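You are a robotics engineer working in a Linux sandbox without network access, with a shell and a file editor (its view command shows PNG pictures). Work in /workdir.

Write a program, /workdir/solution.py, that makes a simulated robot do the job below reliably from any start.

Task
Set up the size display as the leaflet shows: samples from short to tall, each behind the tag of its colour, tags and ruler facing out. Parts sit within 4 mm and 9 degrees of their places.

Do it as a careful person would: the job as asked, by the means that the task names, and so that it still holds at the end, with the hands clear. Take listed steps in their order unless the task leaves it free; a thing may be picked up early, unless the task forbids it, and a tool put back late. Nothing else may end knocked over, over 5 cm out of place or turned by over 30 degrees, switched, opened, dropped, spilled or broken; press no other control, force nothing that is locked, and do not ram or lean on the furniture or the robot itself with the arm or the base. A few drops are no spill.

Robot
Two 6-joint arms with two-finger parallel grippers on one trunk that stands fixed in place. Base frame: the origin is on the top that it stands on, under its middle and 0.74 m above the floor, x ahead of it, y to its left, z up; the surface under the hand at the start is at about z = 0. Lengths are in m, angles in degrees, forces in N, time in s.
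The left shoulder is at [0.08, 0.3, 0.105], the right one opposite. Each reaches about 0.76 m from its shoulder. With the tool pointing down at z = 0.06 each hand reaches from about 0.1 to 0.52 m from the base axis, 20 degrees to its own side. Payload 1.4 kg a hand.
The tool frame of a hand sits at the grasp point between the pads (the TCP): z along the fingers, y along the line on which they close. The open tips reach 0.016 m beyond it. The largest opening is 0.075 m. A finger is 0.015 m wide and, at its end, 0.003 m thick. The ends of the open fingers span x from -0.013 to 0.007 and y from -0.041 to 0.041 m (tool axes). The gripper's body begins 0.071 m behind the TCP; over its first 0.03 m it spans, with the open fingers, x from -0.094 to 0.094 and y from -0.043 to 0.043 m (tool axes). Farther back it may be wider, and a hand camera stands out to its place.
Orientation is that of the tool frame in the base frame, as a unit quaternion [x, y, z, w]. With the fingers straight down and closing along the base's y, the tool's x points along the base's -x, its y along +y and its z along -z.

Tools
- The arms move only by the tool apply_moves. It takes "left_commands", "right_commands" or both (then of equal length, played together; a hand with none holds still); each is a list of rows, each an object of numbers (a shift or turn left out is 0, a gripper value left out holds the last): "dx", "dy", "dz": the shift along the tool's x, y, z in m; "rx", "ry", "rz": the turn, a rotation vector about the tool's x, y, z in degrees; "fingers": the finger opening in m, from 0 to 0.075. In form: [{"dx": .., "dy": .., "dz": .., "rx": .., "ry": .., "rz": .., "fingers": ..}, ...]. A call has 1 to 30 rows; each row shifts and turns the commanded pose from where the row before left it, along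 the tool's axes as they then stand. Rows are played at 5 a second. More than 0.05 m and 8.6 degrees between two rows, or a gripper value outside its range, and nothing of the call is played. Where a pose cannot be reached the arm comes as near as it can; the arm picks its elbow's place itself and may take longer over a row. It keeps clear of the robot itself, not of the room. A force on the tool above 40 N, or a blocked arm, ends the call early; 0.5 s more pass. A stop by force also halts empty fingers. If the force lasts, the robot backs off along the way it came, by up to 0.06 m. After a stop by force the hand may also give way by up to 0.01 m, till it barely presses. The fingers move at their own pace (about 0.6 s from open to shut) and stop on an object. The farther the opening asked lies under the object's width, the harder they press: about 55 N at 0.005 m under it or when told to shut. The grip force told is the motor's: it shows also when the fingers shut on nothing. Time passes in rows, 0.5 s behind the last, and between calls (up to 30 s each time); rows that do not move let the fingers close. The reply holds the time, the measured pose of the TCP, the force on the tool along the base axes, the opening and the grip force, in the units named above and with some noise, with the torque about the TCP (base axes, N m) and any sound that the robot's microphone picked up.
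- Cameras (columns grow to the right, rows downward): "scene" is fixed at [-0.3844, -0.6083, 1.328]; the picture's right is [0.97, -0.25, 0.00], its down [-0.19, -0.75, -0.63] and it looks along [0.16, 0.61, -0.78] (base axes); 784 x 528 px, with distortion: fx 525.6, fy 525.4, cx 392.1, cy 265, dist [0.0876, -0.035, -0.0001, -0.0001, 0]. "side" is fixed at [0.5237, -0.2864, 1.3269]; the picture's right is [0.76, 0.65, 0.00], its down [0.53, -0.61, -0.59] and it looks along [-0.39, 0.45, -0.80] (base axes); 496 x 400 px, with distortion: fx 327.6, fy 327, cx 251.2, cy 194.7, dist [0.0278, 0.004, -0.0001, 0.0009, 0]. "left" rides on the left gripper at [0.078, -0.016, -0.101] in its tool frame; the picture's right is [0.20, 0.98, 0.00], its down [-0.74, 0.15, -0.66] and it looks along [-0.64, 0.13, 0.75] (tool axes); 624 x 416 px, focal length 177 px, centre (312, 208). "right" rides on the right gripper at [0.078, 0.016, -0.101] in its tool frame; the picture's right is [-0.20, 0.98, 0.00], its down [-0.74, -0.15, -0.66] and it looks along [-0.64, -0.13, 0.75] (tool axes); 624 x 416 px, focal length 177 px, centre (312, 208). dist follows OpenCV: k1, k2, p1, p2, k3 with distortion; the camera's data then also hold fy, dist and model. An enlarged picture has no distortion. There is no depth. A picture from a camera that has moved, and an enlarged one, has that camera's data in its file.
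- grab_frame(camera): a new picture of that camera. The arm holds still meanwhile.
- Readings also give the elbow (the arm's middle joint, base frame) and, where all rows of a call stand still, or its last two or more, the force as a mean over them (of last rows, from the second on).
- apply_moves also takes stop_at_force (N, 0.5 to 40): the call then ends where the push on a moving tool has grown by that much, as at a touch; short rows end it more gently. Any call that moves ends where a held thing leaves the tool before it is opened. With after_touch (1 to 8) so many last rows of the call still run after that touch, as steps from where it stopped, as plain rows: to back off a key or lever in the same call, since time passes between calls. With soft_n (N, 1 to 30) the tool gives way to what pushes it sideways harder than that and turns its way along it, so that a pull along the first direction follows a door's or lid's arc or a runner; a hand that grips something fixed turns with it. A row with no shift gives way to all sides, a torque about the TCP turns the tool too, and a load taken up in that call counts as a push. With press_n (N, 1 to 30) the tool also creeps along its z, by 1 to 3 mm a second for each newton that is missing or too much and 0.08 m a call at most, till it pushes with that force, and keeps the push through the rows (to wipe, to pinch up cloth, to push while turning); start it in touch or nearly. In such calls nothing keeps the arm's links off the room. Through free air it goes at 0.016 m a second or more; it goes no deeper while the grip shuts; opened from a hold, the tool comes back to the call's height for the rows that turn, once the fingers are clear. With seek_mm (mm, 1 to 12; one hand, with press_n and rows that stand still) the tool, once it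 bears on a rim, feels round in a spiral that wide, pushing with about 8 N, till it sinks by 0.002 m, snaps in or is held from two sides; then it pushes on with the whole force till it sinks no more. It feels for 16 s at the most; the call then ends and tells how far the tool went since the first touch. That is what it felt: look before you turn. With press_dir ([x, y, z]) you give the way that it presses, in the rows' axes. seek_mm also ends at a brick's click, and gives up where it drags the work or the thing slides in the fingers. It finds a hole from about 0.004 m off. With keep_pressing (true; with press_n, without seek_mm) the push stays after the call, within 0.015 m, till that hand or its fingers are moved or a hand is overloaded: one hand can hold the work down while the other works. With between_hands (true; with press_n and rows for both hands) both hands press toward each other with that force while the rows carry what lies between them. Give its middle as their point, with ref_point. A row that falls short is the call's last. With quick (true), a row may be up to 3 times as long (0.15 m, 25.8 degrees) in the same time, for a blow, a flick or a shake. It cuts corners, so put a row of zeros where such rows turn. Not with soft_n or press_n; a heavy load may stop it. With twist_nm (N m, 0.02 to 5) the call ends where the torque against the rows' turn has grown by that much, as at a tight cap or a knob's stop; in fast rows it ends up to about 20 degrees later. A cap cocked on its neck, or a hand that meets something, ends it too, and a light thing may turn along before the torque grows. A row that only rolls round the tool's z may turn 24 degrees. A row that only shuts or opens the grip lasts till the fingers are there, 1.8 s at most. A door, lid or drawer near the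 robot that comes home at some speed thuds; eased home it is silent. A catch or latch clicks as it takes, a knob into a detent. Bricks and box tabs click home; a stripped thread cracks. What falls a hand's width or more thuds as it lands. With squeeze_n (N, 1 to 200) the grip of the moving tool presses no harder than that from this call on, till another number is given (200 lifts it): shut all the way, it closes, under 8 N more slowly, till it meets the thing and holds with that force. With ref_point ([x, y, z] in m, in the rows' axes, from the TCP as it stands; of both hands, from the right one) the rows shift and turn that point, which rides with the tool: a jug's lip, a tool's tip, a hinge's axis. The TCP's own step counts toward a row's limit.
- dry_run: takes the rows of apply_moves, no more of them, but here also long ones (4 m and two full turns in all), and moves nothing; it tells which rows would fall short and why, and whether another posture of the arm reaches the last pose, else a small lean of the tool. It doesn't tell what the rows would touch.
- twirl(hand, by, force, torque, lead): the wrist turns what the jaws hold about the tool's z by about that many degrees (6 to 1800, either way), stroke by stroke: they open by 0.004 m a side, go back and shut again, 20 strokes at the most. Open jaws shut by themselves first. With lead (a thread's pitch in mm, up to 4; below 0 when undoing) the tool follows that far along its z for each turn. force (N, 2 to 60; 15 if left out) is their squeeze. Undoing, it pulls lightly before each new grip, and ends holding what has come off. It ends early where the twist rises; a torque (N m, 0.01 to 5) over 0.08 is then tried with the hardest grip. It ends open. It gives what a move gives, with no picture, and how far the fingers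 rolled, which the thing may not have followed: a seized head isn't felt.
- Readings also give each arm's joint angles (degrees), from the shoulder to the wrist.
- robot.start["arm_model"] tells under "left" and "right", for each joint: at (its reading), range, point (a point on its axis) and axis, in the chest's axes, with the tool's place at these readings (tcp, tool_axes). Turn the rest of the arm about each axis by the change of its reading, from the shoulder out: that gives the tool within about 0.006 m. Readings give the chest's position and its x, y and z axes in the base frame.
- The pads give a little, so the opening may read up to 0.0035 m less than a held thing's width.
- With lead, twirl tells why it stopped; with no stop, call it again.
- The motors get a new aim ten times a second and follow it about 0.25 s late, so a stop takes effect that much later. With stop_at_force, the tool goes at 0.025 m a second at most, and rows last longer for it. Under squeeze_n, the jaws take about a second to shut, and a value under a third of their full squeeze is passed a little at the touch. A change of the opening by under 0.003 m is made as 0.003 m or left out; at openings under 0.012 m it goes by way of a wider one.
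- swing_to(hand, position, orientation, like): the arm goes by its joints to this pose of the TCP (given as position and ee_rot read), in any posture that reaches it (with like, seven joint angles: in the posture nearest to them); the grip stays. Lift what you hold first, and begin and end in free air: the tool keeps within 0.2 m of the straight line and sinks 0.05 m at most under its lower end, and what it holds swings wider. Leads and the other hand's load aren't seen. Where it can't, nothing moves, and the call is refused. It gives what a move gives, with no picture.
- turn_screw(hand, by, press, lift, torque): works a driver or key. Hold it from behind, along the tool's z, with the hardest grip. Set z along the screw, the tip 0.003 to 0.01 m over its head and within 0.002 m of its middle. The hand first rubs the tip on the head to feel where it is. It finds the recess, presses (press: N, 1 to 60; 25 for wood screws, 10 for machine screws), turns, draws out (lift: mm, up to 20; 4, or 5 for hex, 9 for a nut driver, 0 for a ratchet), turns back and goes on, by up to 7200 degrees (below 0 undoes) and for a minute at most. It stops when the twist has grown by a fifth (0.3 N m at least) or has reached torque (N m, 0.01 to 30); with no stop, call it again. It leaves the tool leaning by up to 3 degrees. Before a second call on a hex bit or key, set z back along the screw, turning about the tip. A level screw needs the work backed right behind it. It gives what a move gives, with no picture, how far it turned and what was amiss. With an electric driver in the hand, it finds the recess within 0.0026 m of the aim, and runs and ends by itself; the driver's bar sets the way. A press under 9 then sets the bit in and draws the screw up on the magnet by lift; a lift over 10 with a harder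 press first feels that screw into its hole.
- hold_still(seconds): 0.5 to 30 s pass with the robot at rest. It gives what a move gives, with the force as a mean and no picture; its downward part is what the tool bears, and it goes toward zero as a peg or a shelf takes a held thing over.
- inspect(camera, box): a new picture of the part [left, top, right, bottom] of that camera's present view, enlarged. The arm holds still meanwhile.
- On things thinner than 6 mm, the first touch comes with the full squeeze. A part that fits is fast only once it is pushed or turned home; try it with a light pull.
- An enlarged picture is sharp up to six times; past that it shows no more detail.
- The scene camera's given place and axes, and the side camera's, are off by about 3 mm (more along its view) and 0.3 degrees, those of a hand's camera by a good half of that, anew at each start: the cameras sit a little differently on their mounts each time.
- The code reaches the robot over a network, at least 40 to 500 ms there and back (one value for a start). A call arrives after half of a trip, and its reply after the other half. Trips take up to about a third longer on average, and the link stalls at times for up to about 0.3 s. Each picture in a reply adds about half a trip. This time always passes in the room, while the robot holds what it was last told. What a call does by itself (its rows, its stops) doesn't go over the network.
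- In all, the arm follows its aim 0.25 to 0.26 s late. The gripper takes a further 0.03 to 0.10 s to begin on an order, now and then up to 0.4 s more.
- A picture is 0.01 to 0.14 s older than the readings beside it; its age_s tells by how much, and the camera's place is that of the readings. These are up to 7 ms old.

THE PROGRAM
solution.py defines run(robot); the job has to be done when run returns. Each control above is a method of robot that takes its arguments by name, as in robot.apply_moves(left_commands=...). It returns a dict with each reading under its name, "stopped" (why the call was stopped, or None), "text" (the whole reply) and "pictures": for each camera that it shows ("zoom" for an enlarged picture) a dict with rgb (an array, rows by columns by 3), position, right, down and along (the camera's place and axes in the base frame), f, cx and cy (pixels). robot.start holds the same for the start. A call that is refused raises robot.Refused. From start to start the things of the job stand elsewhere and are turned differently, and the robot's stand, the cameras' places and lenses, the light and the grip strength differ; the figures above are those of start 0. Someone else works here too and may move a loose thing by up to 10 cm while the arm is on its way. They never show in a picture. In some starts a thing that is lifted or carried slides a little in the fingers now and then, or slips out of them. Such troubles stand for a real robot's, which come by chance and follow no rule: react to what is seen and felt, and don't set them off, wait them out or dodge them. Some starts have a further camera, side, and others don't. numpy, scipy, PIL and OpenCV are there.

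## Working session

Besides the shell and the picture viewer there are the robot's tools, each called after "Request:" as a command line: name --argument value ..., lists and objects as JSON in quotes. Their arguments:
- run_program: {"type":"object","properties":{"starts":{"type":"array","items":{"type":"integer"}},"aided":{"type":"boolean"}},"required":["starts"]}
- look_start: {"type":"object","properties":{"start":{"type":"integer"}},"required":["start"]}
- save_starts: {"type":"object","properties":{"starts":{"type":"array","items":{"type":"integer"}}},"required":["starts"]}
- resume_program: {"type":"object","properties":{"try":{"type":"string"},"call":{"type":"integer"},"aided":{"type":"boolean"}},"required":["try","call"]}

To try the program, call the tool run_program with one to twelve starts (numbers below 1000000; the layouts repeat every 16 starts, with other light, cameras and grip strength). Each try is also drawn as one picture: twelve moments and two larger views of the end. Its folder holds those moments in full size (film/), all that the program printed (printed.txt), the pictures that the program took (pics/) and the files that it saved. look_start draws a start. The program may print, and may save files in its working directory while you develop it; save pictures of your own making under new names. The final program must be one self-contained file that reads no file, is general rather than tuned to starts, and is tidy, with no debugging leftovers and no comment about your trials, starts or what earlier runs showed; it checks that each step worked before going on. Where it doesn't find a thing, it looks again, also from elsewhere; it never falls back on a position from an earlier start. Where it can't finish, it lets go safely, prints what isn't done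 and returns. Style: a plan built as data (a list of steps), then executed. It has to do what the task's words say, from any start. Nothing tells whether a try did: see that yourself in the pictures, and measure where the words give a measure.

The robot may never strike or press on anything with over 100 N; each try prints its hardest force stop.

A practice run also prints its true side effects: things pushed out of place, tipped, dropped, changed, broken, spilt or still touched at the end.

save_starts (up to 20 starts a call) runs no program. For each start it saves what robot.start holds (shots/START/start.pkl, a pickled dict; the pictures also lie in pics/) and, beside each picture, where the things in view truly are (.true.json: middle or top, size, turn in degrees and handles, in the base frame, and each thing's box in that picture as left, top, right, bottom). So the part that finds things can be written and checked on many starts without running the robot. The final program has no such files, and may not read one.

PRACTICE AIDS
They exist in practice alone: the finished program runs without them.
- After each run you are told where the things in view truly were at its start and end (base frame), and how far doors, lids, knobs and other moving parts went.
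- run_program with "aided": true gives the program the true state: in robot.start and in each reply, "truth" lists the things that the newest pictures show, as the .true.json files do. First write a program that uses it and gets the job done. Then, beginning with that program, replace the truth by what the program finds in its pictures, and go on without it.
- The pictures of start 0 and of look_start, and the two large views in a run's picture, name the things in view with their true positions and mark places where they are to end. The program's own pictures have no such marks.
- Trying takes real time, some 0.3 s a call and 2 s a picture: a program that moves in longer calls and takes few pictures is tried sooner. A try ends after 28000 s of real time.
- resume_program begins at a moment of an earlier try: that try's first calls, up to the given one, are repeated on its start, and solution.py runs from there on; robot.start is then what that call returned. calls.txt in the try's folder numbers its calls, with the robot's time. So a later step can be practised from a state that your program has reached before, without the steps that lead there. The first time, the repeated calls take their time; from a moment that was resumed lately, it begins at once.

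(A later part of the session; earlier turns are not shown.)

```bash
cd /workdir; cat src/40_vision.py src/45_search.py
```

```text
# ---------------------------------------------------------------- pictures

LOOKS = [   # hue in degrees, saturation, value
    (WOOD, (32, 52), (0.16, 0.6), (70, 999)), (WOOD, (32, 85), (0.07, 0.4), (200, 999)),
    (GREEN, (88, 185), (0.07, 0.36), (70, 999)), (BROWN, (8, 32), (0.1, 0.58), (35, 180)),
    (DARK, (0, 359.99), (0, 0.5), (0, 72)), (GREY, (0, 359.99), (0, 0.12), (50, 999)),
    (DARK, (0, 359.99), (0, 0.28), (0, 95)), (DUSK, (28, 44), (0.3, 0.68), (0, 90)),
    (RED, (335, 14), (0.48, 1), (35, 999)), (ORANGE, (12, 29), (0.55, 1), (55, 999)),
    (YELLOW, (34, 64), (0.56, 1), (55, 999)), (TEAL, (100, 198), (0.22, 1), (20, 999)),
    (TEAL, (55, 170), (0.15, 1), (20, 115)), (BLUE, (205, 248), (0.33, 1), (25, 999)),
    (PURPLE, (255, 350), (0.14, 0.75), (25, 999))]
BLANK = {"rgb": np.zeros((416, 624, 3), np.uint8), "f": 177.0, "cx": 312.0, "cy": 208.0}


def colours_of(rgb, gains):
    """What each pixel of a picture looks like."""
    balanced = np.where(rgb < 250, np.minimum(rgb * gains, 255), 255).astype(np.float32)
    hue, saturation, value = cv2.split(cv2.cvtColor(cv2.GaussianBlur(balanced, (0, 0), 0.7), cv2.COLOR_RGB2HSV))
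    bits = np.zeros(hue.shape, np.uint16)
    for colour, (first, last), (palest, fullest), (darkest, brightest) in LOOKS:
        bits[((hue - first) % 360 <= (last - first) % 360) & (saturation >= palest) & (saturation <= fullest)
             & (value >= darkest) & (value <= brightest)] |= colour
    pen = np.ones((11, 11), np.uint8)
    pale = ((saturation < 0.15) & (value > 110)).astype(np.uint8)
    sheet = cv2.morphologyEx(cv2.morphologyEx(pale, cv2.MORPH_CLOSE, pen), cv2.MORPH_OPEN, pen) > 0
    ink = sheet & (cv2.morphologyEx(value, cv2.MORPH_BLACKHAT, pen) > 0.1 * value)
    printed = sheet & (cv2.blur(ink.astype(np.float32), (25, 25)) > 0.02)
    return np.where(printed, bits & ~np.uint16(WOOD) | PRINT, bits)


def whiteness(pictures):
    """The gains that make the pale things in these pictures (wall, paper) grey."""
    pixels = np.vstack([rgb[::6, ::6].reshape(-1, 3) for rgb in pictures]).astype(float)
    pixels = pixels[(pixels.max(1) > 90) & (pixels.max(1) < 250)]
    gains = np.ones(3)
    for spread in (0.3, 0.18, 0.12):
        balanced = pixels * gains
        pale = np.median((pixels / pixels.mean(1, keepdims=True))[np.ptp(balanced, axis=1) < spread * balanced.max(1)], 0)
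        gains = 1 / pale
    return gains


class View:
    """A picture from a hand's camera, with the arm's state when it was taken."""

    def __init__(self, arm, picture=BLANK, q=None):
        self.arm, self.q, self.pull, self.width = arm, arm.read if q is None else q, arm.aim - arm.read, arm.width
        self.rgb, self.f, self.centre = picture["rgb"], picture["f"], np.array([picture["cx"], picture["cy"]])
        self.size = np.array(self.rgb.shape[1::-1])
        self.locate()

    @cached_property
    def colours(self):
        return colours_of(self.rgb, self.arm.gains)

    def locate(self):
        """Work out where the camera was, and the pieces of the robot that may stand in its way."""
        upper, _, _, self.tool = self.arm.true_links(self.q, self.pull)
        self.camera = self.tool @ self.arm.mount()
        self.blinds = [(finger, self.tool @ shift(y=s * self.width / 2)) for s, finger in FINGERS.items()]
        self.blinds += [(BODY, self.tool), (UPPER_ARM.solids[0], upper), (SHOULDER.solids[0], standing(*upper[:2, 3], self.q[0], upper[Z, 3]))]
        self.__dict__.pop("looks", None)

    def project(self, points, camera=None):
        camera = self.camera if camera is None else camera
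        x, y, z = np.moveaxis(np.tensordot(points - camera[:3, 3], camera[:3, :3], 1), -1, 0)
        ahead = z > 0.01
        scale = self.f / np.maximum(z, 0.01)
        return np.stack([np.where(ahead, side * scale + middle, -1e4) for side, middle in zip((x, y), self.centre)], -1)

    def inside(self, uv, border=0):
        return ((uv > border) & (uv < self.size - border)).all(-1)

    def at(self, image, uv):
        u, v = (np.clip(uv[..., k], 0, self.size[k] - 1).astype(int) for k in (0, 1))
        return image.take(v * self.size[0] + u)

    @cached_property
    def looks(self):
        """The colours of the pixels, all marked SEEN, but none where the robot covers them or on the border."""
        covered = np.zeros(self.rgb.shape[:2], np.uint8)
        for solid, frame in self.blinds:
            uv = self.project(apply(frame, solid.wires))
            if self.inside(uv, -5000).any():
                cv2.fillConvexPoly(covered, cv2.convexHull(uv[self.inside(uv, -5000)].astype(np.int32)), 1)
        clear = ndimage.maximum_filter(covered, int(0.05 * self.f) | 1) == 0
        return np.pad(((self.colours | SEEN) * clear)[1:-1, 1:-1], 1)

    def shows(self, points):
        return self.at(self.looks, self.project(points))

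    def hidden(self, points, things, margin=2 * MM):
        eye = self.camera[:3, 3]
        points = points + 2.5 * margin * unit(eye - points)
        hidden = np.zeros(len(points), bool)
        for solid, frame in self.blinds:
            back = inv(frame)
            hidden |= solid.hides(apply(back, eye), apply(back, points), 2.5 * MM)
        for thing in things:
            hidden |= thing.hides(eye, points, margin)
        return hidden

    def find_edges(self, shape, pose, reach, things, lenient=False):
        """Where the shape's edges really lie, sought up to `reach` pixels across them; if lenient, also where they glare.

        Gives for each edge point in sight its offset in pixels (NaN where none is found), and how
        that offset changes with a twist of the pose.
        """
        points, along, out, colours = shape.edges(apply(inv(pose), self.camera[:3, 3]))
        uv = self.project(apply(pose, points))
        keep = self.inside(uv, 4)
        keep[keep] = ~self.hidden(apply(pose, points[keep]), things)
        if not keep.any():
            return np.zeros(0), np.zeros((0, 6))
        points, along, out, colours, uv = points[keep], along[keep], out[keep], colours[keep], uv[keep]
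        slopes = np.stack([self.project(apply(pose, points + 1e-5 * axis)) - uv for axis in np.eye(3)], -1) / 1e-5
        tangent = unit(np.einsum("nij,nj->ni", slopes, along))
        normal = tangent[:, ::-1] * [1, -1]
        normal *= np.where(np.einsum("ni,nij,nj->n", normal, slopes, out) < 0, -1, 1)[:, None]
        steps = np.arange(-reach - 4, reach + 4.01, 0.5)
        line = uv[:, None] + normal[:, None] * steps[:, None]
        profile = sum(cv2.remap(self.rgb, (line + side * tangent[:, None] - 0.5).astype(np.float32), None,
                                cv2.INTER_LINEAR, borderMode=cv2.BORDER_REPLICATE).astype(np.float32) for side in (-1, 0, 1))
        change = ndimage.gaussian_filter1d(profile / 3, 1.6, axis=1, order=1) * 2
        rim = colours[:, None] == 0
        strength = np.where(rim, np.maximum(change.mean(-1), 0), norm(change))
        own = ndimage.uniform_filter1d((self.at(self.colours, line) & colours[:, None] > 0).astype(float), 5, axis=1)
        fitting = np.where(rim, 1, np.maximum(np.roll(own, 5, 1) * (1 - 0.75 * np.roll(own, -5, 1)), 0.14 * lenient))
        peaks = (strength >= np.roll(strength, 1, 1)) & (strength > np.roll(strength, -1, 1)) & (np.abs(steps) <= reach)
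        score = peaks * fitting * np.sqrt(strength) * (strength > 2) * np.exp(-(steps / reach) ** 2) * self.inside(line, 2)
        rows, best = np.arange(len(uv)), np.clip(score.argmax(1), 1, len(steps) - 2)
        before, top, after = (strength[rows, best + k] for k in (-1, 0, 1))
        offsets = steps[best] + 0.25 * (before - after) / np.minimum(before - 2 * top + after, -1e-6)
        pull = np.einsum("ni,nij->nj", normal, slopes)
        return np.where(score[rows, best] > 0.3, offsets, np.nan), np.hstack([pull, np.cross(points, pull)])


def zoom(arm, box):
    return View(arm, arm.robot.inspect(camera=arm.hand, box=[int(edge) for edge in box])["pictures"]["zoom"])


def look(arm, points=None):
    """A new view from the arm's camera: all of it, or the part around these points, enlarged."""
    if points is None:
        return View(arm, arm.robot.grab_frame(camera=arm.hand)["pictures"][arm.hand])
    whole = View(arm)
    uv = np.clip(whole.project(points), 0, whole.size)
    size = 2 * np.ceil(np.clip((np.ptp(uv, axis=0) + 12) / [6, 4], 20, 104).max()) * np.array([3, 2])
    corner = np.clip((uv.min(0) + uv.max(0) - size) // 2, 0, whole.size - size)
    return zoom(arm, (*corner, *corner + size))


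@dataclass
class Fit:
    pose: np.ndarray
    sought: int             # how many of the shape's edge points are in sight
    count: int              # how many of them lie on edges of the pictures
    knowledge: np.ndarray = None    # what the pictures tell of the pose's twist, as an inverse covariance

    @property
    def support(self):
        return self.count / max(self.sought, 1)

    @property
    def worth(self):
        return self.count * self.support ** 2


def fit(shape, views, pose, spread, things=(), reach=8 * MM, slack=0.0, lenient=False):
    """Move the pose till the shape's edges lie on those in the views.

    `spread` is how far off it is likely to be (a twist's covariance, or its six standard deviations), `reach`
    how far edges are sought at first, and `slack` how well the views agree with each other.
    """
    anchor = pose
    prior = np.diag(1 / np.square(spread)) if np.ndim(spread) == 1 else inv(spread)
    for shrink in (1, 0.7, 0.45, 0.25, 0.12, 0.0):
        offsets, slopes, widths = [], [], []
        for view in views:
            scale = view.f / norm(pose[:3, 3] - view.camera[:3, 3])
            pixels = max(2.5, (reach * shrink + 1.5 * slack) * scale)
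            found, slope = view.find_edges(shape, pose, min(pixels, 70), things, lenient)
            offsets.append(found), slopes.append(slope), widths.append(np.full(len(found), pixels / 4))
        offsets, slopes, widths = np.concatenate(offsets), np.vstack(slopes), np.concatenate(widths)
        sought, found = len(offsets), np.isfinite(offsets)
        offsets, slopes, widths = offsets[found], slopes[found], widths[found]
        step, away = np.zeros(6), untwist(inv(anchor) @ pose)
        for softness in (3, 2, 1.4, 1, 1):
            misfit = offsets - slopes @ step
            weights = 1 / (1 + (misfit / (softness * widths)) ** 2) ** 2 / (2 * widths) ** 2
            knowledge = slopes.T * weights @ slopes
            step = np.linalg.solve(knowledge + prior, slopes.T @ (weights * offsets) - prior @ away)
        pose = pose @ twist(step)
    return Fit(pose, sought, int((np.abs(offsets - slopes @ step) < 2 * widths).sum()), knowledge)


def best_of(expected, others, odds):
    """The fit that the pictures bear out best. The expected one stands unless another is better by these odds."""
    other = max(others, key=lambda seen: seen.worth, default=expected)
    return other if other.worth > odds * expected.worth + 2 else expected
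# ---------------------------------------------------------------- finding things

CELL = 5 * MM
GRID = np.stack(np.meshgrid(np.arange(-0.05, 0.78, CELL), np.arange(-1.2, 1.2, CELL), [0.0], indexing="ij"), -1)[:, :, 0]


def tally(views, points, colour):
    """How many views show the colour at each point, and how many have the point in sight."""
    shown = np.array([view.shows(points) for view in views])
    return [np.count_nonzero(shown & wanted, axis=0) for wanted in (colour, SEEN)]


def votes(views, points, colour):
    agree, asked = tally(views, points, colour)
    return agree / (asked + 1)


def matches(maps, template, yaws):
    """How well a template (a function of x and y, with a layer for each map) matches at each cell and yaw."""
    span = np.arange(-60, 61) * CELL
    offsets = np.stack(np.meshgrid(span, span, indexing="ij"), -1)
    return np.stack([sum(cv2.filter2D(image.astype(np.float32), -1, layer, borderType=cv2.BORDER_CONSTANT) for image, layer
                         in zip(maps, template(*np.moveaxis(offsets @ turn(Z, yaw)[:2, :2], -1, 0)))) for yaw in yaws], -1)


def best_match(scores, yaws):
    i, j, k = np.unravel_index(scores.argmax(), scores.shape)
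    return standing(*GRID[i, j, :2], yaws[k])


def best_oblong(image, shape):
    """Where the top of a block covers most of a map over GRID, with least of it around."""
    def template(x, y):
        beyond = np.maximum(np.abs(x) - shape.solids[0].half[X], np.abs(y) - shape.solids[0].half[Y])
        inner, ring = beyond < 0, (beyond >= 0) & (beyond < 0.025)
        return [inner / inner.sum() - 0.6 * ring / ring.sum()]

    yaws = np.arange(0, 180, 3) * DEG
    return best_match(matches([image], template, yaws), yaws)


def best_views(views, shape, pose, things, count=6):
    """The views that show most of a thing at this pose."""
    points = apply(pose, (shape.corners[::3] + shape.corners.mean(0)) / 2)
    worth = []
    for view in views:
        seen = view.shows(points) > 0
        if seen.any():
            seen &= ~view.hidden(points, things)
        ray = points[0] - view.camera[:3, 3]
        slant = min(norm(unit(ray)[:2]), 0.55) ** 2     # from straight above, things glare and their sides fade
        worth.append(seen.mean() ** 2 * np.sqrt(view.f) / norm(ray) * slant)
    return [views[k] for k in np.argsort(worth)[::-1][:count] if worth[k] > 0]


def sliding(pose, along, yaw, up=0.3 * MM, tilt=0.1 * DEG):
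    """The covariance of the twist of a thing that may have slid and turned on a level top."""
    return spread_in(shift(*-pose[:3, 3]) @ pose, [along, along, up, tilt, tilt, yaw])


def settle(shape, views, pose, things, reach=10 * MM, yaw=10 * DEG, loose=False):
    """Fit a thing that rests near this pose to the views that show it best; if loose, its height and lean are less certain."""
    views = best_views(views, shape, pose, things)
    if not views:
        return Fit(pose, 0, 0)
    play = (2.5 * MM, 1.5 * DEG) if loose else ()
    return fit(shape, views, pose, sliding(pose, reach, yaw, *play), things, reach, slack=2 * MM)


def borne_out(shape, views, pose, things):
    """The fit at this very pose, given that each view may be a little off by itself."""
    fits = [fit(shape, [view], pose, [1.5 * MM] * 3 + [0.7 * DEG] * 3, things, 3 * MM, lenient=True)
            for view in best_views(views, shape, pose, things)]
    return Fit(pose, sum(seen.sought for seen in fits), sum(seen.count for seen in fits))


def relief(things, points):
    """The height of whatever stands at the places of these points."""
    heights = np.zeros(points.shape[:-1])
    for thing in things:
        levels = apply(thing.pose, thing.shape.corners)[:, Z]
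        heights = np.maximum(heights, levels.max() * (thing.distance(points * [1, 1, 0] + UP * levels.mean()) < 0))
    return heights


def search(shape, views, rest, things, allowed, tries=5):
    """Fits of a thing that rests in this way on one of the allowed cells, the best first."""
    body = apply(rest, np.vstack([solid.corners for solid in shape.solids if solid.colour == shape.colour]))
    rest = shift(*-body.mean(0)[:2]) @ rest
    low, high = body[:, Z].min(), body[:, Z].max()
    ground, scores = GRID + UP * relief(things, GRID)[..., None], []
    allowed = allowed & (ground[..., Z] < BOARD.height + 5 * MM)
    for colour in (DARK, DARK | GREY) if shape.colour == BLACK else (shape.colour,):
        image = np.zeros(allowed.shape)
        image[allowed] = np.mean([votes(views, ground[allowed] + UP * (low + t * (high - low)), colour) for t in (0.3, 0.55, 0.8)], 0)
        about = ndimage.uniform_filter(image, 17) / (ndimage.uniform_filter(allowed * 1.0, 17) + 1e-6)
        scores.append(ndimage.gaussian_filter(image, 1) - about * (1.5 if colour & DARK else 0.5))
    image = np.max(scores, axis=0)
    peaks = (image == ndimage.maximum_filter(image, 7)) & (image > 0.06) & allowed & (GRID[..., X] > -0.04)
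    for thing in things:
        peaks[peaks] = thing.distance(ground[peaks] + UP * (low + high) / 2) > 1 * MM
    yaws = np.arange(0, 360, 30) if lying(rest) else np.arange(0, 360 // shape.turns, 30) if shape.turns else [0]
    fits = []
    for x, y, z in ground[peaks][np.argsort(-image[peaks])[:tries]]:
        fits.append(max((settle(shape, views, standing(x, y, yaw * DEG, z) @ rest, things,
                                yaw=15 * DEG if len(yaws) > 1 else 1e-4, loose=lying(rest)) for yaw in yaws), key=merit))
    return sorted(fits, key=merit, reverse=True)


def tumbles(shape, views, middle, things, count=12000):
    """The poses that best match the views' colours, out of many in which a part may have landed near a point."""
    turned = twist(np.pad(Rotation.random(count, random_state=RANDOM).as_rotvec(), ((0, 0), (3, 0))))
    turned[::2] = turn(Z, RANDOM.uniform(-np.pi, np.pi, count // 2)) @ RANDOM.choice(rests(shape), count // 2)
    turned[:, :3, 3] = RANDOM.normal(middle, 8 * MM + 0.2 * shape.height, (count, 3)) - turned[:, :3, :3] @ shape.middle
    skin = apply(turned, shape.skin)
    near = [thing for thing in things if thing.distance(middle) < 0.1]
    poses = shift(z=(relief(near, skin) - skin[..., Z]).max(1)) @ turned
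    shares = [votes(views, apply(poses, 0.8 * solid.corners + 0.2 * solid.corners.mean(0)), solid.colour).mean(1) for solid in shape.solids]
    worth, best = np.average(shares, 0, [np.ptp(solid.corners[:, Z]) for solid in shape.solids]), []
    for kind in (0, 1):
        best += list(poses[kind::2][np.argsort(-worth[kind::2])[:10]])
    return best


def float_fit(shape, views, pose, things):
    """Fit a part that may lean on something, so that nothing is known of how it rests."""
    for reach in (12 * MM, 6 * MM):
        spread = spread_in(shift(*-apply(pose, shape.middle)) @ pose, [reach] * 3 + [20 * reach] * 3)
        pose = fit(shape, views, pose, spread, things, reach, slack=1.5 * MM, lenient=reach < 10 * MM).pose
    return pose


def right_way_round(shape, views, pose, expected, things):
    """Of the poses with this outline, the one in which the part's mark shows or, failing that, the one nearest to the expected."""
    def evidence(view, pose):
        shades = []
        for points in (apply(pose, mark.light), apply(pose, mark.dark)):
            points = points[(view.shows(points) > 0) & ~view.hidden(points, things, 0.3 * MM)]
            if len(points) < 4 or unit(view.camera[:3, 3] - points[0]) @ pose[:3, :3] @ mark.out < 0.3:
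                return 0.0
            shades.append(view.at(view.rgb.min(-1), view.project(points)).mean() + 8)
        return np.clip(np.log(shades[0] / shades[1]) / np.log(mark.ratio) - 1, -1, 1)

    def worth(pose):
        foot = shape.corners[shape.corners[:, Z] < 1 * MM]
        return sum(evidence(view, pose) for view in views) - 2 * norm(apply(pose, foot) - apply(expected, foot)).mean()

    mark = shape.mark
    return max([pose] + [pose @ shape.turned(axis, np.pi) for axis in (X, Y, Z)], key=worth) if mark else pose


def rests(shape):
    """The ways in which a part may have come to rest: standing, or lying on its side."""
    radius = (shape.solids[0].corners[:, Y].max() + shape.corners[:, Y].max()) / 2
    return [np.eye(4), turn(X, np.pi / 2) @ shift(y=radius)]


def merit(seen):
    return seen.support * seen.count / (seen.count + 15)


def find_leaflets(views, things):
    """A leaflet is a leaning sheet of print with none beside, above or below it."""
    heights = np.array([-0.03, 0.03, 0.09, 0.15, 0.21, 0.26, 0.33])      # along the sheet
    levels = apply(LEAFLET_LEAN, UP * heights[:, None])

    def template(x, y):
        for height, (_, back, _) in zip(heights, levels):
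            line = np.abs(y - back) < CELL
            sheet, beside = line & (np.abs(x) < 0.2), line & (np.abs(x) > 0.22) & (np.abs(x) < 0.27)
            yield (sheet / sheet.sum() - 0.7 * beside / beside.sum()) / 5 if 0 < height < 0.297 else -0.3 * sheet / sheet.sum()

    yaws, found = np.arange(-102, -77, 3) * DEG, []
    scores = matches([votes(views, GRID + UP * z, PRINT) for z in levels[:, Z]], template, yaws)
    while scores.max() > 0.35:
        pose = best_match(scores, yaws)
        scores[norm(GRID - pose[:3, 3]) < 0.35] = 0
        rough = [settle(LEAFLET, views, pose @ LEAFLET_LEAN @ shift(x), things, 50 * MM, 4 * DEG) for x in (0, -0.07, 0.07, -0.14, 0.14)]
        seen = max((settle(LEAFLET, views, seen.pose, things, 25 * MM, 4 * DEG) for seen in rough), key=merit)
        print("  leaflet", seen.pose[:2, 3] / MM, round(heading(seen.pose) / DEG), round(seen.support, 2), seen.count)  # dbg
        if seen.support > 0.42:
            found.append(Thing("leaflet", LEAFLET, seen.pose, berth=8 * MM))
    return found
```

```bash
cd /workdir; cat src/50_calibration.py src/55_scene.py
```

```text
# ---------------------------------------------------------------- calibration

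def align_wrist(arm, views, board, move_board):
    """A first estimate of the wrist's errors: turn it till the board's top covers the green of the views."""
    x, y = np.meshgrid(np.linspace(-0.2, 0.2, 26), np.linspace(-0.096, 0.096, 13))
    points = np.stack([x, y, np.full_like(x, BOARD.height)], -1).reshape(-1, 3)
    depth = (np.abs(points) - BOARD.solids[0].half)[:, :2].max(1)
    q, pull = np.array([view.q for view in views]), np.array([view.pull for view in views])

    def unpack(x):
        error = arm.error.copy()
        error[OFFSET] = x[:6]
        return error, board @ standing(*x[6:] * move_board)

    def misfit(x, greens, blur):
        error, pose = unpack(x)
        cameras = arm.true_links(q, pull, error)[-1] @ arm.mount()
        rows = [x[:6] / ERROR_SIZE[OFFSET], x[6:] / 0.05]
        for view, camera, (green, clear) in zip(views, cameras, greens):
            uv = view.project(apply(pose, points), camera)
            known, seen = (ndimage.map_coordinates(image, uv.T[::-1] - 0.5, order=1) for image in (clear, green))
            rows.append(3 * (seen - known * ramp(-depth, -1.2 * blur, 1.2 * blur)))
        return np.concatenate(rows)

    x = np.r_[arm.error[OFFSET], 0, 0, 0]
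    for blur in (0.025, 0.01):
        greens = [[cv2.GaussianBlur(image.astype(np.float32), (0, 0), blur * view.f / 0.45)
                   for image in (view.looks & GREEN > 0, view.looks > 0)] for view in views]
        x = least_squares(misfit, x, args=(greens, blur), x_scale=0.01, max_nfev=15).x
    arm.error, board = unpack(x)
    for view in views:
        view.locate()
    return board


def calibrate(views, board, reach, shape=BOARD, things=(), roam=False):
    """Refine the board's pose and the arms' errors till all views of the board agree. Gives the pose.

    With `roam`, the board is sought in a wide space in those views that fit badly.
    """
    spread = reach / 2 * np.array([1, 1, 1, 4, 4, 4])
    noise = np.diag(np.r_[[0.4 * MM] * 3, [0.08 * DEG] * 3] ** 2)
    starts = board @ shift(*np.mgrid[-36:37:18, -18:19:18, -15:16:15].reshape(3, -1) * MM)
    sights = {}
    for view in views:
        seen = fit(shape, [view], board, spread, things, reach)
        if roam and seen.support < 0.8 and seen.sought > 50:
            seen = max((fit(shape, [view], start, spread, things, reach) for start in starts), key=lambda seen: seen.count)
        if seen.count >= 40 and seen.support > 0.6:
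            trust = inv(inv(seen.knowledge + np.eye(6)) + noise)
            sights.setdefault(view.arm, []).append((view.q, view.pull, inv(view.camera) @ seen.pose,
                                                    np.linalg.cholesky((trust + trust.T) / 2).T))
    if not sights:
        raise Failed("the display board is not in sight")
    sights = {arm: [np.array(column) for column in zip(*rows)] for arm, rows in sights.items()}

    def misfit(x):
        pose, rows = board @ standing(*x[:3]), []
        for (arm, (q, pull, seen, weight)), error in zip(sights.items(), x[3:].reshape(len(sights), -1)):
            cameras = arm.true_links(q, pull, error)[-1] @ arm.mount(error)
            off = np.einsum("nij,nj->ni", weight, untwist(inv(cameras @ seen) @ pose))
            rows += [(off / (1 + norm(off)[:, None] ** 2 / 12) ** 0.3).ravel(), error / ERROR_SIZE]
        return np.concatenate(rows)

    x = least_squares(misfit, np.concatenate([np.zeros(3)] + [arm.error for arm in sights]),
                      x_scale=np.concatenate([[0.01] * 3] + [ERROR_SIZE] * len(sights)), max_nfev=12).x
    for arm, error in zip(sights, x[3:].reshape(len(sights), -1)):
        arm.error = error
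    for view in views:
        view.locate()
    return board @ standing(*x[:3])


def find_board(views):
    """Find the board in views of an arm whose errors are not known yet, and learn these from it."""
    wide = [view for view in views if view.f < 200]
    board = best_oblong(votes(wide, GRID + UP * BOARD.height, GREEN), BOARD)
    for order, arm in enumerate(dict.fromkeys(view.arm for view in views)):
        board = align_wrist(arm, [view for view in wide if view.arm is arm], board, move_board=order == 0)
    for view in views:
        view.locate()
    board = calibrate(views, board, 12 * MM, Shape(BOARD.solids))
    ways = [board, board @ turn(Z, np.pi)]
    rims = [sum(fit(BOARD, [view], way, [1.5 * MM] * 3 + [0.4 * DEG] * 3, reach=3 * MM).count for view in views) for way in ways]
    return calibrate(views, calibrate(views, ways[np.argmax(rims)], 10 * MM, roam=True), 5 * MM)
# ---------------------------------------------------------------- the scene

FOOTPRINTS = [Thing("arm's foot", Shape([Block(74, 204, 0, 12, DARK)]), shift(0.06, 0.3 * side)) for side in SIDES.values()]
FOOTPRINTS.append(Thing("mast's foot", Shape([Rod(62, 0, 70, DARK)]), np.eye(4)))
CLUTTER_CELL = 2 * CELL
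BENCH = Thing("bench", None, np.eye(4))
SURE = 0.5      # the merit of a fit that needs no second look
PROVEN = 0.7    # and of one that near views bear out


@dataclass
class Seat:
    """Where a part's foot is to rest, in the frame of a holder, and how deep that lies."""
    holder: Thing
    local: np.ndarray
    depth: float

    @property
    def pose(self):
        return self.holder.pose @ self.local

    def has(self, part):
        off = inv(self.pose) @ part.pose
        askew = np.abs(np.angle(np.exp(1j * heading(off) * part.shape.turns))) / max(part.shape.turns, 1)
        return norm(off[:2, 3]) < 3.5 * MM and abs(off[Z, 3]) < 3 * MM and max(lean(off), askew) < 7 * DEG


class Scene:
    """Where the things of the job are, and how far each point is from everything else on the bench."""

    def __init__(self, arms, views, board):
        self.arms = arms
        self.board = Thing("display board", BOARD, board)
        self.things = [self.board]
        self.doubts = []      # parts that were only glimpsed
        self.wide = [view for view in views if view.f < 200]
        self.things += find_leaflets(self.wide, self.things)
        self.find_rack(views)
        self.find_tray(views)
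        for name, shape in [*SAMPLES.items(), ("plinth", PLINTH)]:
            self.find_parts(name, shape, views)
        self.map_clutter()

    def others(self, *things):
        return [thing for thing in self.things if thing not in things]

    def like(self, shape):
        return [thing for thing in self.things if thing.shape is shape]

    def holder_of(self, part):
        """What a part stands in, if anything."""
        foot = part.pose[:3, 3] + UP * 3 * MM
        holders = [thing for thing in self.others(part) if part.shape.holds and thing.distance(foot) < 0]
        return max(holders, key=lambda thing: thing.pose[Z, 3], default=None)

    def depth_of(self, part):
        holder = self.holder_of(part)
        return holder.pose[Z, 3] + holder.shape.height - part.pose[Z, 3] if holder else 0.0

    def with_contents(self, holder):
        inside = [thing for thing in self.others(holder) if self.holder_of(thing) is holder]
        return [holder] + [thing for inner in inside for thing in self.with_contents(inner)]

    def move(self, holder, pose):
        """Give a thing a new pose, along with whatever stands in it."""
        change = pose @ inv(holder.pose)
        for thing in self.with_contents(holder):
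            thing.pose = change @ thing.pose

    def find_rack(self, views):
        """The rack, with the ruler and the tags in it."""
        def likeness(shape, pose):
            x, y, z = np.meshgrid(np.linspace(-13, 13, 5), [-3, 0, 3], np.linspace(0.55, 0.98, 6) * shape.height / MM)
            return votes(views, apply(pose, np.stack([x, y, z], -1).reshape(-1, 3) * MM), shape.colour).mean()

        lit = BROWN | RED | PURPLE | YELLOW | ORANGE | TEAL | BLUE
        top = GRID + UP * RACK.height
        image = np.minimum(votes(views, top, lit), 3 * ndimage.uniform_filter(votes(views, top, BROWN), 7))
        pose = best_oblong(image, RACK)
        pose = max(pose, pose @ turn(Z, np.pi), key=lambda end: likeness(RULER, end @ RACK_SEATS[0]))
        things = [Thing("tag rack", RACK, pose), Thing("ruler", RULER, pose @ RACK_SEATS[0])]
        for _ in range(3):
            scores = np.array([[likeness(shape, pose @ seat) for seat in RACK_SEATS[1:]] for shape in TAGS.values()])
            things[2:] = [Thing(f"{name}'s tag", shape, things[0].pose @ RACK_SEATS[1 + k])
                          for (name, shape), k in zip(TAGS.items(), linear_sum_assignment(-scores)[1])]
            seen = settle(Group(things), views, pose, self.things, yaw=2 * DEG)
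            print("  rack", scores.max(1).round(2), round(seen.support, 2), seen.count, untwist(inv(pose) @ seen.pose) / U)  # dbg
            pose = seen.pose
        if seen.support > 0.3:
            self.things += things
            self.move(things[0], pose)

    def free(self, *ignore):
        """The cells of GRID on which no known thing stands."""
        return np.min([thing.distance(GRID + UP * 0.005) for thing in self.others(*ignore) + FOOTPRINTS], axis=0) > 5 * MM

    def find_tray(self, views):
        near = self.free() & (norm(GRID - self.board.pose[:3, 3]) < 0.38)
        tray = settle(TRAY, views, best_oblong(votes(views, GRID + UP * TRAY.height, BROWN) * near, TRAY), self.things, yaw=2 * DEG)
        print("  tray", round(tray.support, 2))  # dbg
        if tray.support > 0.4:
            self.things.append(Thing("tray", TRAY, tray.pose))

    def missing(self, shape):
        return (len(PLACES) if shape is PLINTH else 1) - len(self.like(shape))

    def glimpses(self, shape, views, ways, cells, count):
        """The likeliest fits, no two at one place, of a part that rests in one of these ways on these cells or in the tray."""
        cells = cells & (norm(GRID - self.board.pose[:3, 3]) < 0.62) & (np.min([thing.distance(GRID) for thing in FOOTPRINTS], 0) > 5 * MM)
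        fits = [seen for rest in ways for seen in search(shape, views, rest, self.things, cells, count)]
        for tray in self.like(TRAY) if not shape.turns else ():
            inside = search(shape, views, shift(z=5 * MM), self.others(tray), tray.distance(GRID + UP * 0.01) < -8 * MM, 1)
            fits += [seen for seen in inside if tray.distance(seen.pose[:3, 3] + UP * 5 * MM) < -8 * MM]
        fits.sort(key=merit, reverse=True)
        middles = np.array([apply(seen.pose, shape.middle) for seen in fits])
        print("   glimpses", [(round(merit(f), 2), (m / MM).round().tolist()) for f, m in zip(fits[:count], middles)])  # dbg
        return [seen for k, seen in enumerate(fits) if (norm(middles[:k] - middles[k]) > 0.03).all()][:count]

    def find_parts(self, name, shape, views):
        """Search for the parts of this shape where they stand at first: on the bench and in the tray."""
        for seen in self.glimpses(shape, views, [np.eye(4)], self.free(), 2 * self.missing(shape) + 3):
            sure = self.missing(shape) and merit(seen) > SURE
            (self.things if sure else self.doubts).append(Thing(name, shape, seen.pose))

    def map_clutter(self):
        """Whatever else stands about: space counts as taken up to where rays to the bare bench pass."""
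        ground = GRID[::2, ::2]
        known = np.min([thing.distance(ground + UP * 0.005) for thing in self.things + FOOTPRINTS], axis=0) < 14 * MM
        backdrop = np.full(known.shape, WOOD)
        for leaflet in self.like(LEAFLET):
            local = apply(inv(leaflet.pose @ inv(LEAFLET_LEAN)), ground)
            known |= (np.abs(local[..., X]) < 0.225) & (local[..., Y] > -0.02) & (local[..., Y] < 0.2)
            backdrop[(np.abs(local[..., X]) < 0.225) & (np.abs(local[..., Y]) < 0.08)] |= PRINT
        self.taken = np.zeros(ground.shape[:2] + (50,), bool)
        column = ~known & (ground[..., X] > -0.03)
        for level in range(27):
            agree, asked = tally(self.wide, ground[column] + UP * level * CLUTTER_CELL, backdrop[column])
            column[column] = agree < np.clip(0.2 * asked, 0.9, 1.9)
            self.taken[..., level] = column
        self.keep_clutter(True)

    def keep_clutter(self, cells):
        self.taken &= ndimage.binary_opening(self.taken[..., 0] & cells, np.ones((2, 2)))[..., None]
        self.clutter = (ndimage.distance_transform_edt(~self.taken) - 0.5).astype(np.float32) * CLUTTER_CELL

    def clutter_distance(self, points):
        cells = np.moveaxis((points - GRID[0, 0]) / CLUTTER_CELL, -1, 0)
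        return ndimage.map_coordinates(self.clutter, cells, order=1, mode="nearest")

    def open_spots(self, count=5):
        """Places on the bare bench, with much room round them and within easy reach."""
        ground = GRID[::2, ::2].reshape(-1, 3)
        room = np.min([thing.distance(ground + UP * 0.01) for thing in self.things + FOOTPRINTS] + [self.clutter_distance(ground)], axis=0)
        reach = np.min([np.abs(norm((ground - arm.foot[:3, 3])[:, :2]) - 0.25) for arm in self.arms], axis=0)
        worth = np.minimum(room, 0.09) - 0.2 * reach - 0.05 * norm(ground - self.board.pose[:3, 3]) - (ground[:, X] < 0.1)
        spots = []
        for _ in range(count):
            spots.append(ground[worth.argmax()])
            worth[norm(ground - spots[-1]) < 0.08] = -np.inf
        return spots

    def stops_for(self, part, *seats):
        """Where a part can wait for a new grip: standing on the bench or, if it is thin, in a slot; else lying on the bench."""
        shape, others, stops = part.shape, self.others(part), []
        ways = [turn(Z, yaw * DEG) @ shift(*-apply(rest, shape.middle)[:2]) @ rest for rest in rests(shape)[1:] for yaw in range(0, 360, 30)]
        if shape.turns == 1:
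            slots = [*seats] + [Seat(rack, local, RACK.height - local[Z, 3]) for rack in self.like(RACK)
                                for local in (RACK_SEATS[:1] if shape is RULER else RACK_SEATS[1:])]
            stops = [Seat(slot.holder, slot.local @ turn(Z, yaw), slot.depth) for slot in slots for yaw in (0, np.pi)
                     if all(norm((slot.pose - thing.pose)[:3, 3]) > 0.01 for thing in self.others(part, slot.holder))]
            ways += [way @ turn(Z, np.pi) for way in ways]
        else:
            ways[:0] = turn(Z, np.arange(3 if shape.turns else 1) * 30 * DEG)
        for way, spot in itertools.product(ways, self.open_spots()):
            skin = apply(shift(*spot) @ way, shape.skin)
            if min(self.clutter_distance(skin).min(), *(thing.distance(skin).min() for thing in others + FOOTPRINTS)) > 15 * MM:
                stops.append(Seat(BENCH, shift(*spot) @ way, 0.0))
        return stops

    def watch(self, view, carried=()):
        """Notice if the bare bench or board shows where a thing should stand."""
        for thing in self.things:
            if thing.shape.turns != 1 and norm(thing.pose[:3, 3] - view.camera[:3, 3]) < 0.45:
                points = apply(thing.pose, thing.shape.skin[thing.shape.skin[:, Z] > self.depth_of(thing)])
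                shown = view.shows(points) * ~view.hidden(points, self.others(thing) + list(carried))
                if np.mean(shown & (WOOD | GREEN) > 0) > 0.65 and np.mean(shown & thing.shape.colour > 0) < 0.04:
                    raise Lost(thing)

    def admit(self, thing, pose):
        """Enter a thing where it has been found, in place of any clutter there."""
        if thing in self.things:
            self.move(thing, pose)
        else:
            thing.pose = pose
            self.things.append(thing)
        self.keep_clutter(thing.distance(GRID[::2, ::2] + UP * 0.005) > 14 * MM)

    def find_holder(self, holder, views, radius):
        """Search these views for the board or the rack within the radius of where it was; tells whether it is there."""
        group = self.with_contents(holder)
        shape, others = Group(group), self.others(*group)
        colours = reduce(int.__or__, [member.shape.colour for member in group])
        near = self.free(*group) & (norm(GRID - holder.pose[:3, 3] * [1, 1, 0]) < radius + holder.shape.radius)
        pose = best_oblong(votes(views, GRID + UP * holder.shape.height, colours) * near, holder.shape)
        fits = [settle(shape, views, way, others, yaw=2 * DEG) for way in (holder.pose, pose, pose @ turn(Z, np.pi))]
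        seen = max(fits, key=merit)
        proof = merit(borne_out(shape, views, seen.pose, others))
        print("  again", holder.name, [round(merit(f), 2) for f in fits], round(proof, 2), untwist(inv(holder.pose) @ seen.pose) / U)  # dbg
        if proof > PROVEN or merit(seen) > SURE:
            self.admit(holder, seen.pose)
            return True
        return False

    def identify(self, part, glimpse, views):
        """Tell from near views whether a lost part is where it was glimpsed, and how it stands, lies or leans there."""
        shape, middle = part.shape, apply(glimpse, part.shape.middle)
        things = [thing for thing in self.things if thing.distance(middle) < 0.2]
        starts = [glimpse] + tumbles(shape, views, middle, things)
        poses = [settle(shape, views, pose, things, yaw=15 * DEG, loose=True).pose for pose in starts[:11]]
        resting = len(poses)
        poses += [float_fit(shape, views, pose, things) for pose in starts[:1] + starts[11:]]
        fits = [borne_out(shape, views, right_way_round(shape, views, pose, part.pose, things), things) for pose in poses]
        seen = max(fits[:resting], key=merit)
        seen = max([seen] + [other for other in fits[resting:] if merit(other) > merit(seen) + 0.08], key=merit)
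        print("  identify", part.name, [round(merit(f), 2) for f in fits], apply(seen.pose, shape.middle) / MM, round(lean(seen.pose) / DEG))  # dbg
        if merit(seen) > PROVEN:
            self.admit(part, seen.pose)
            part.fallen = True
        return merit(seen) > PROVEN
```

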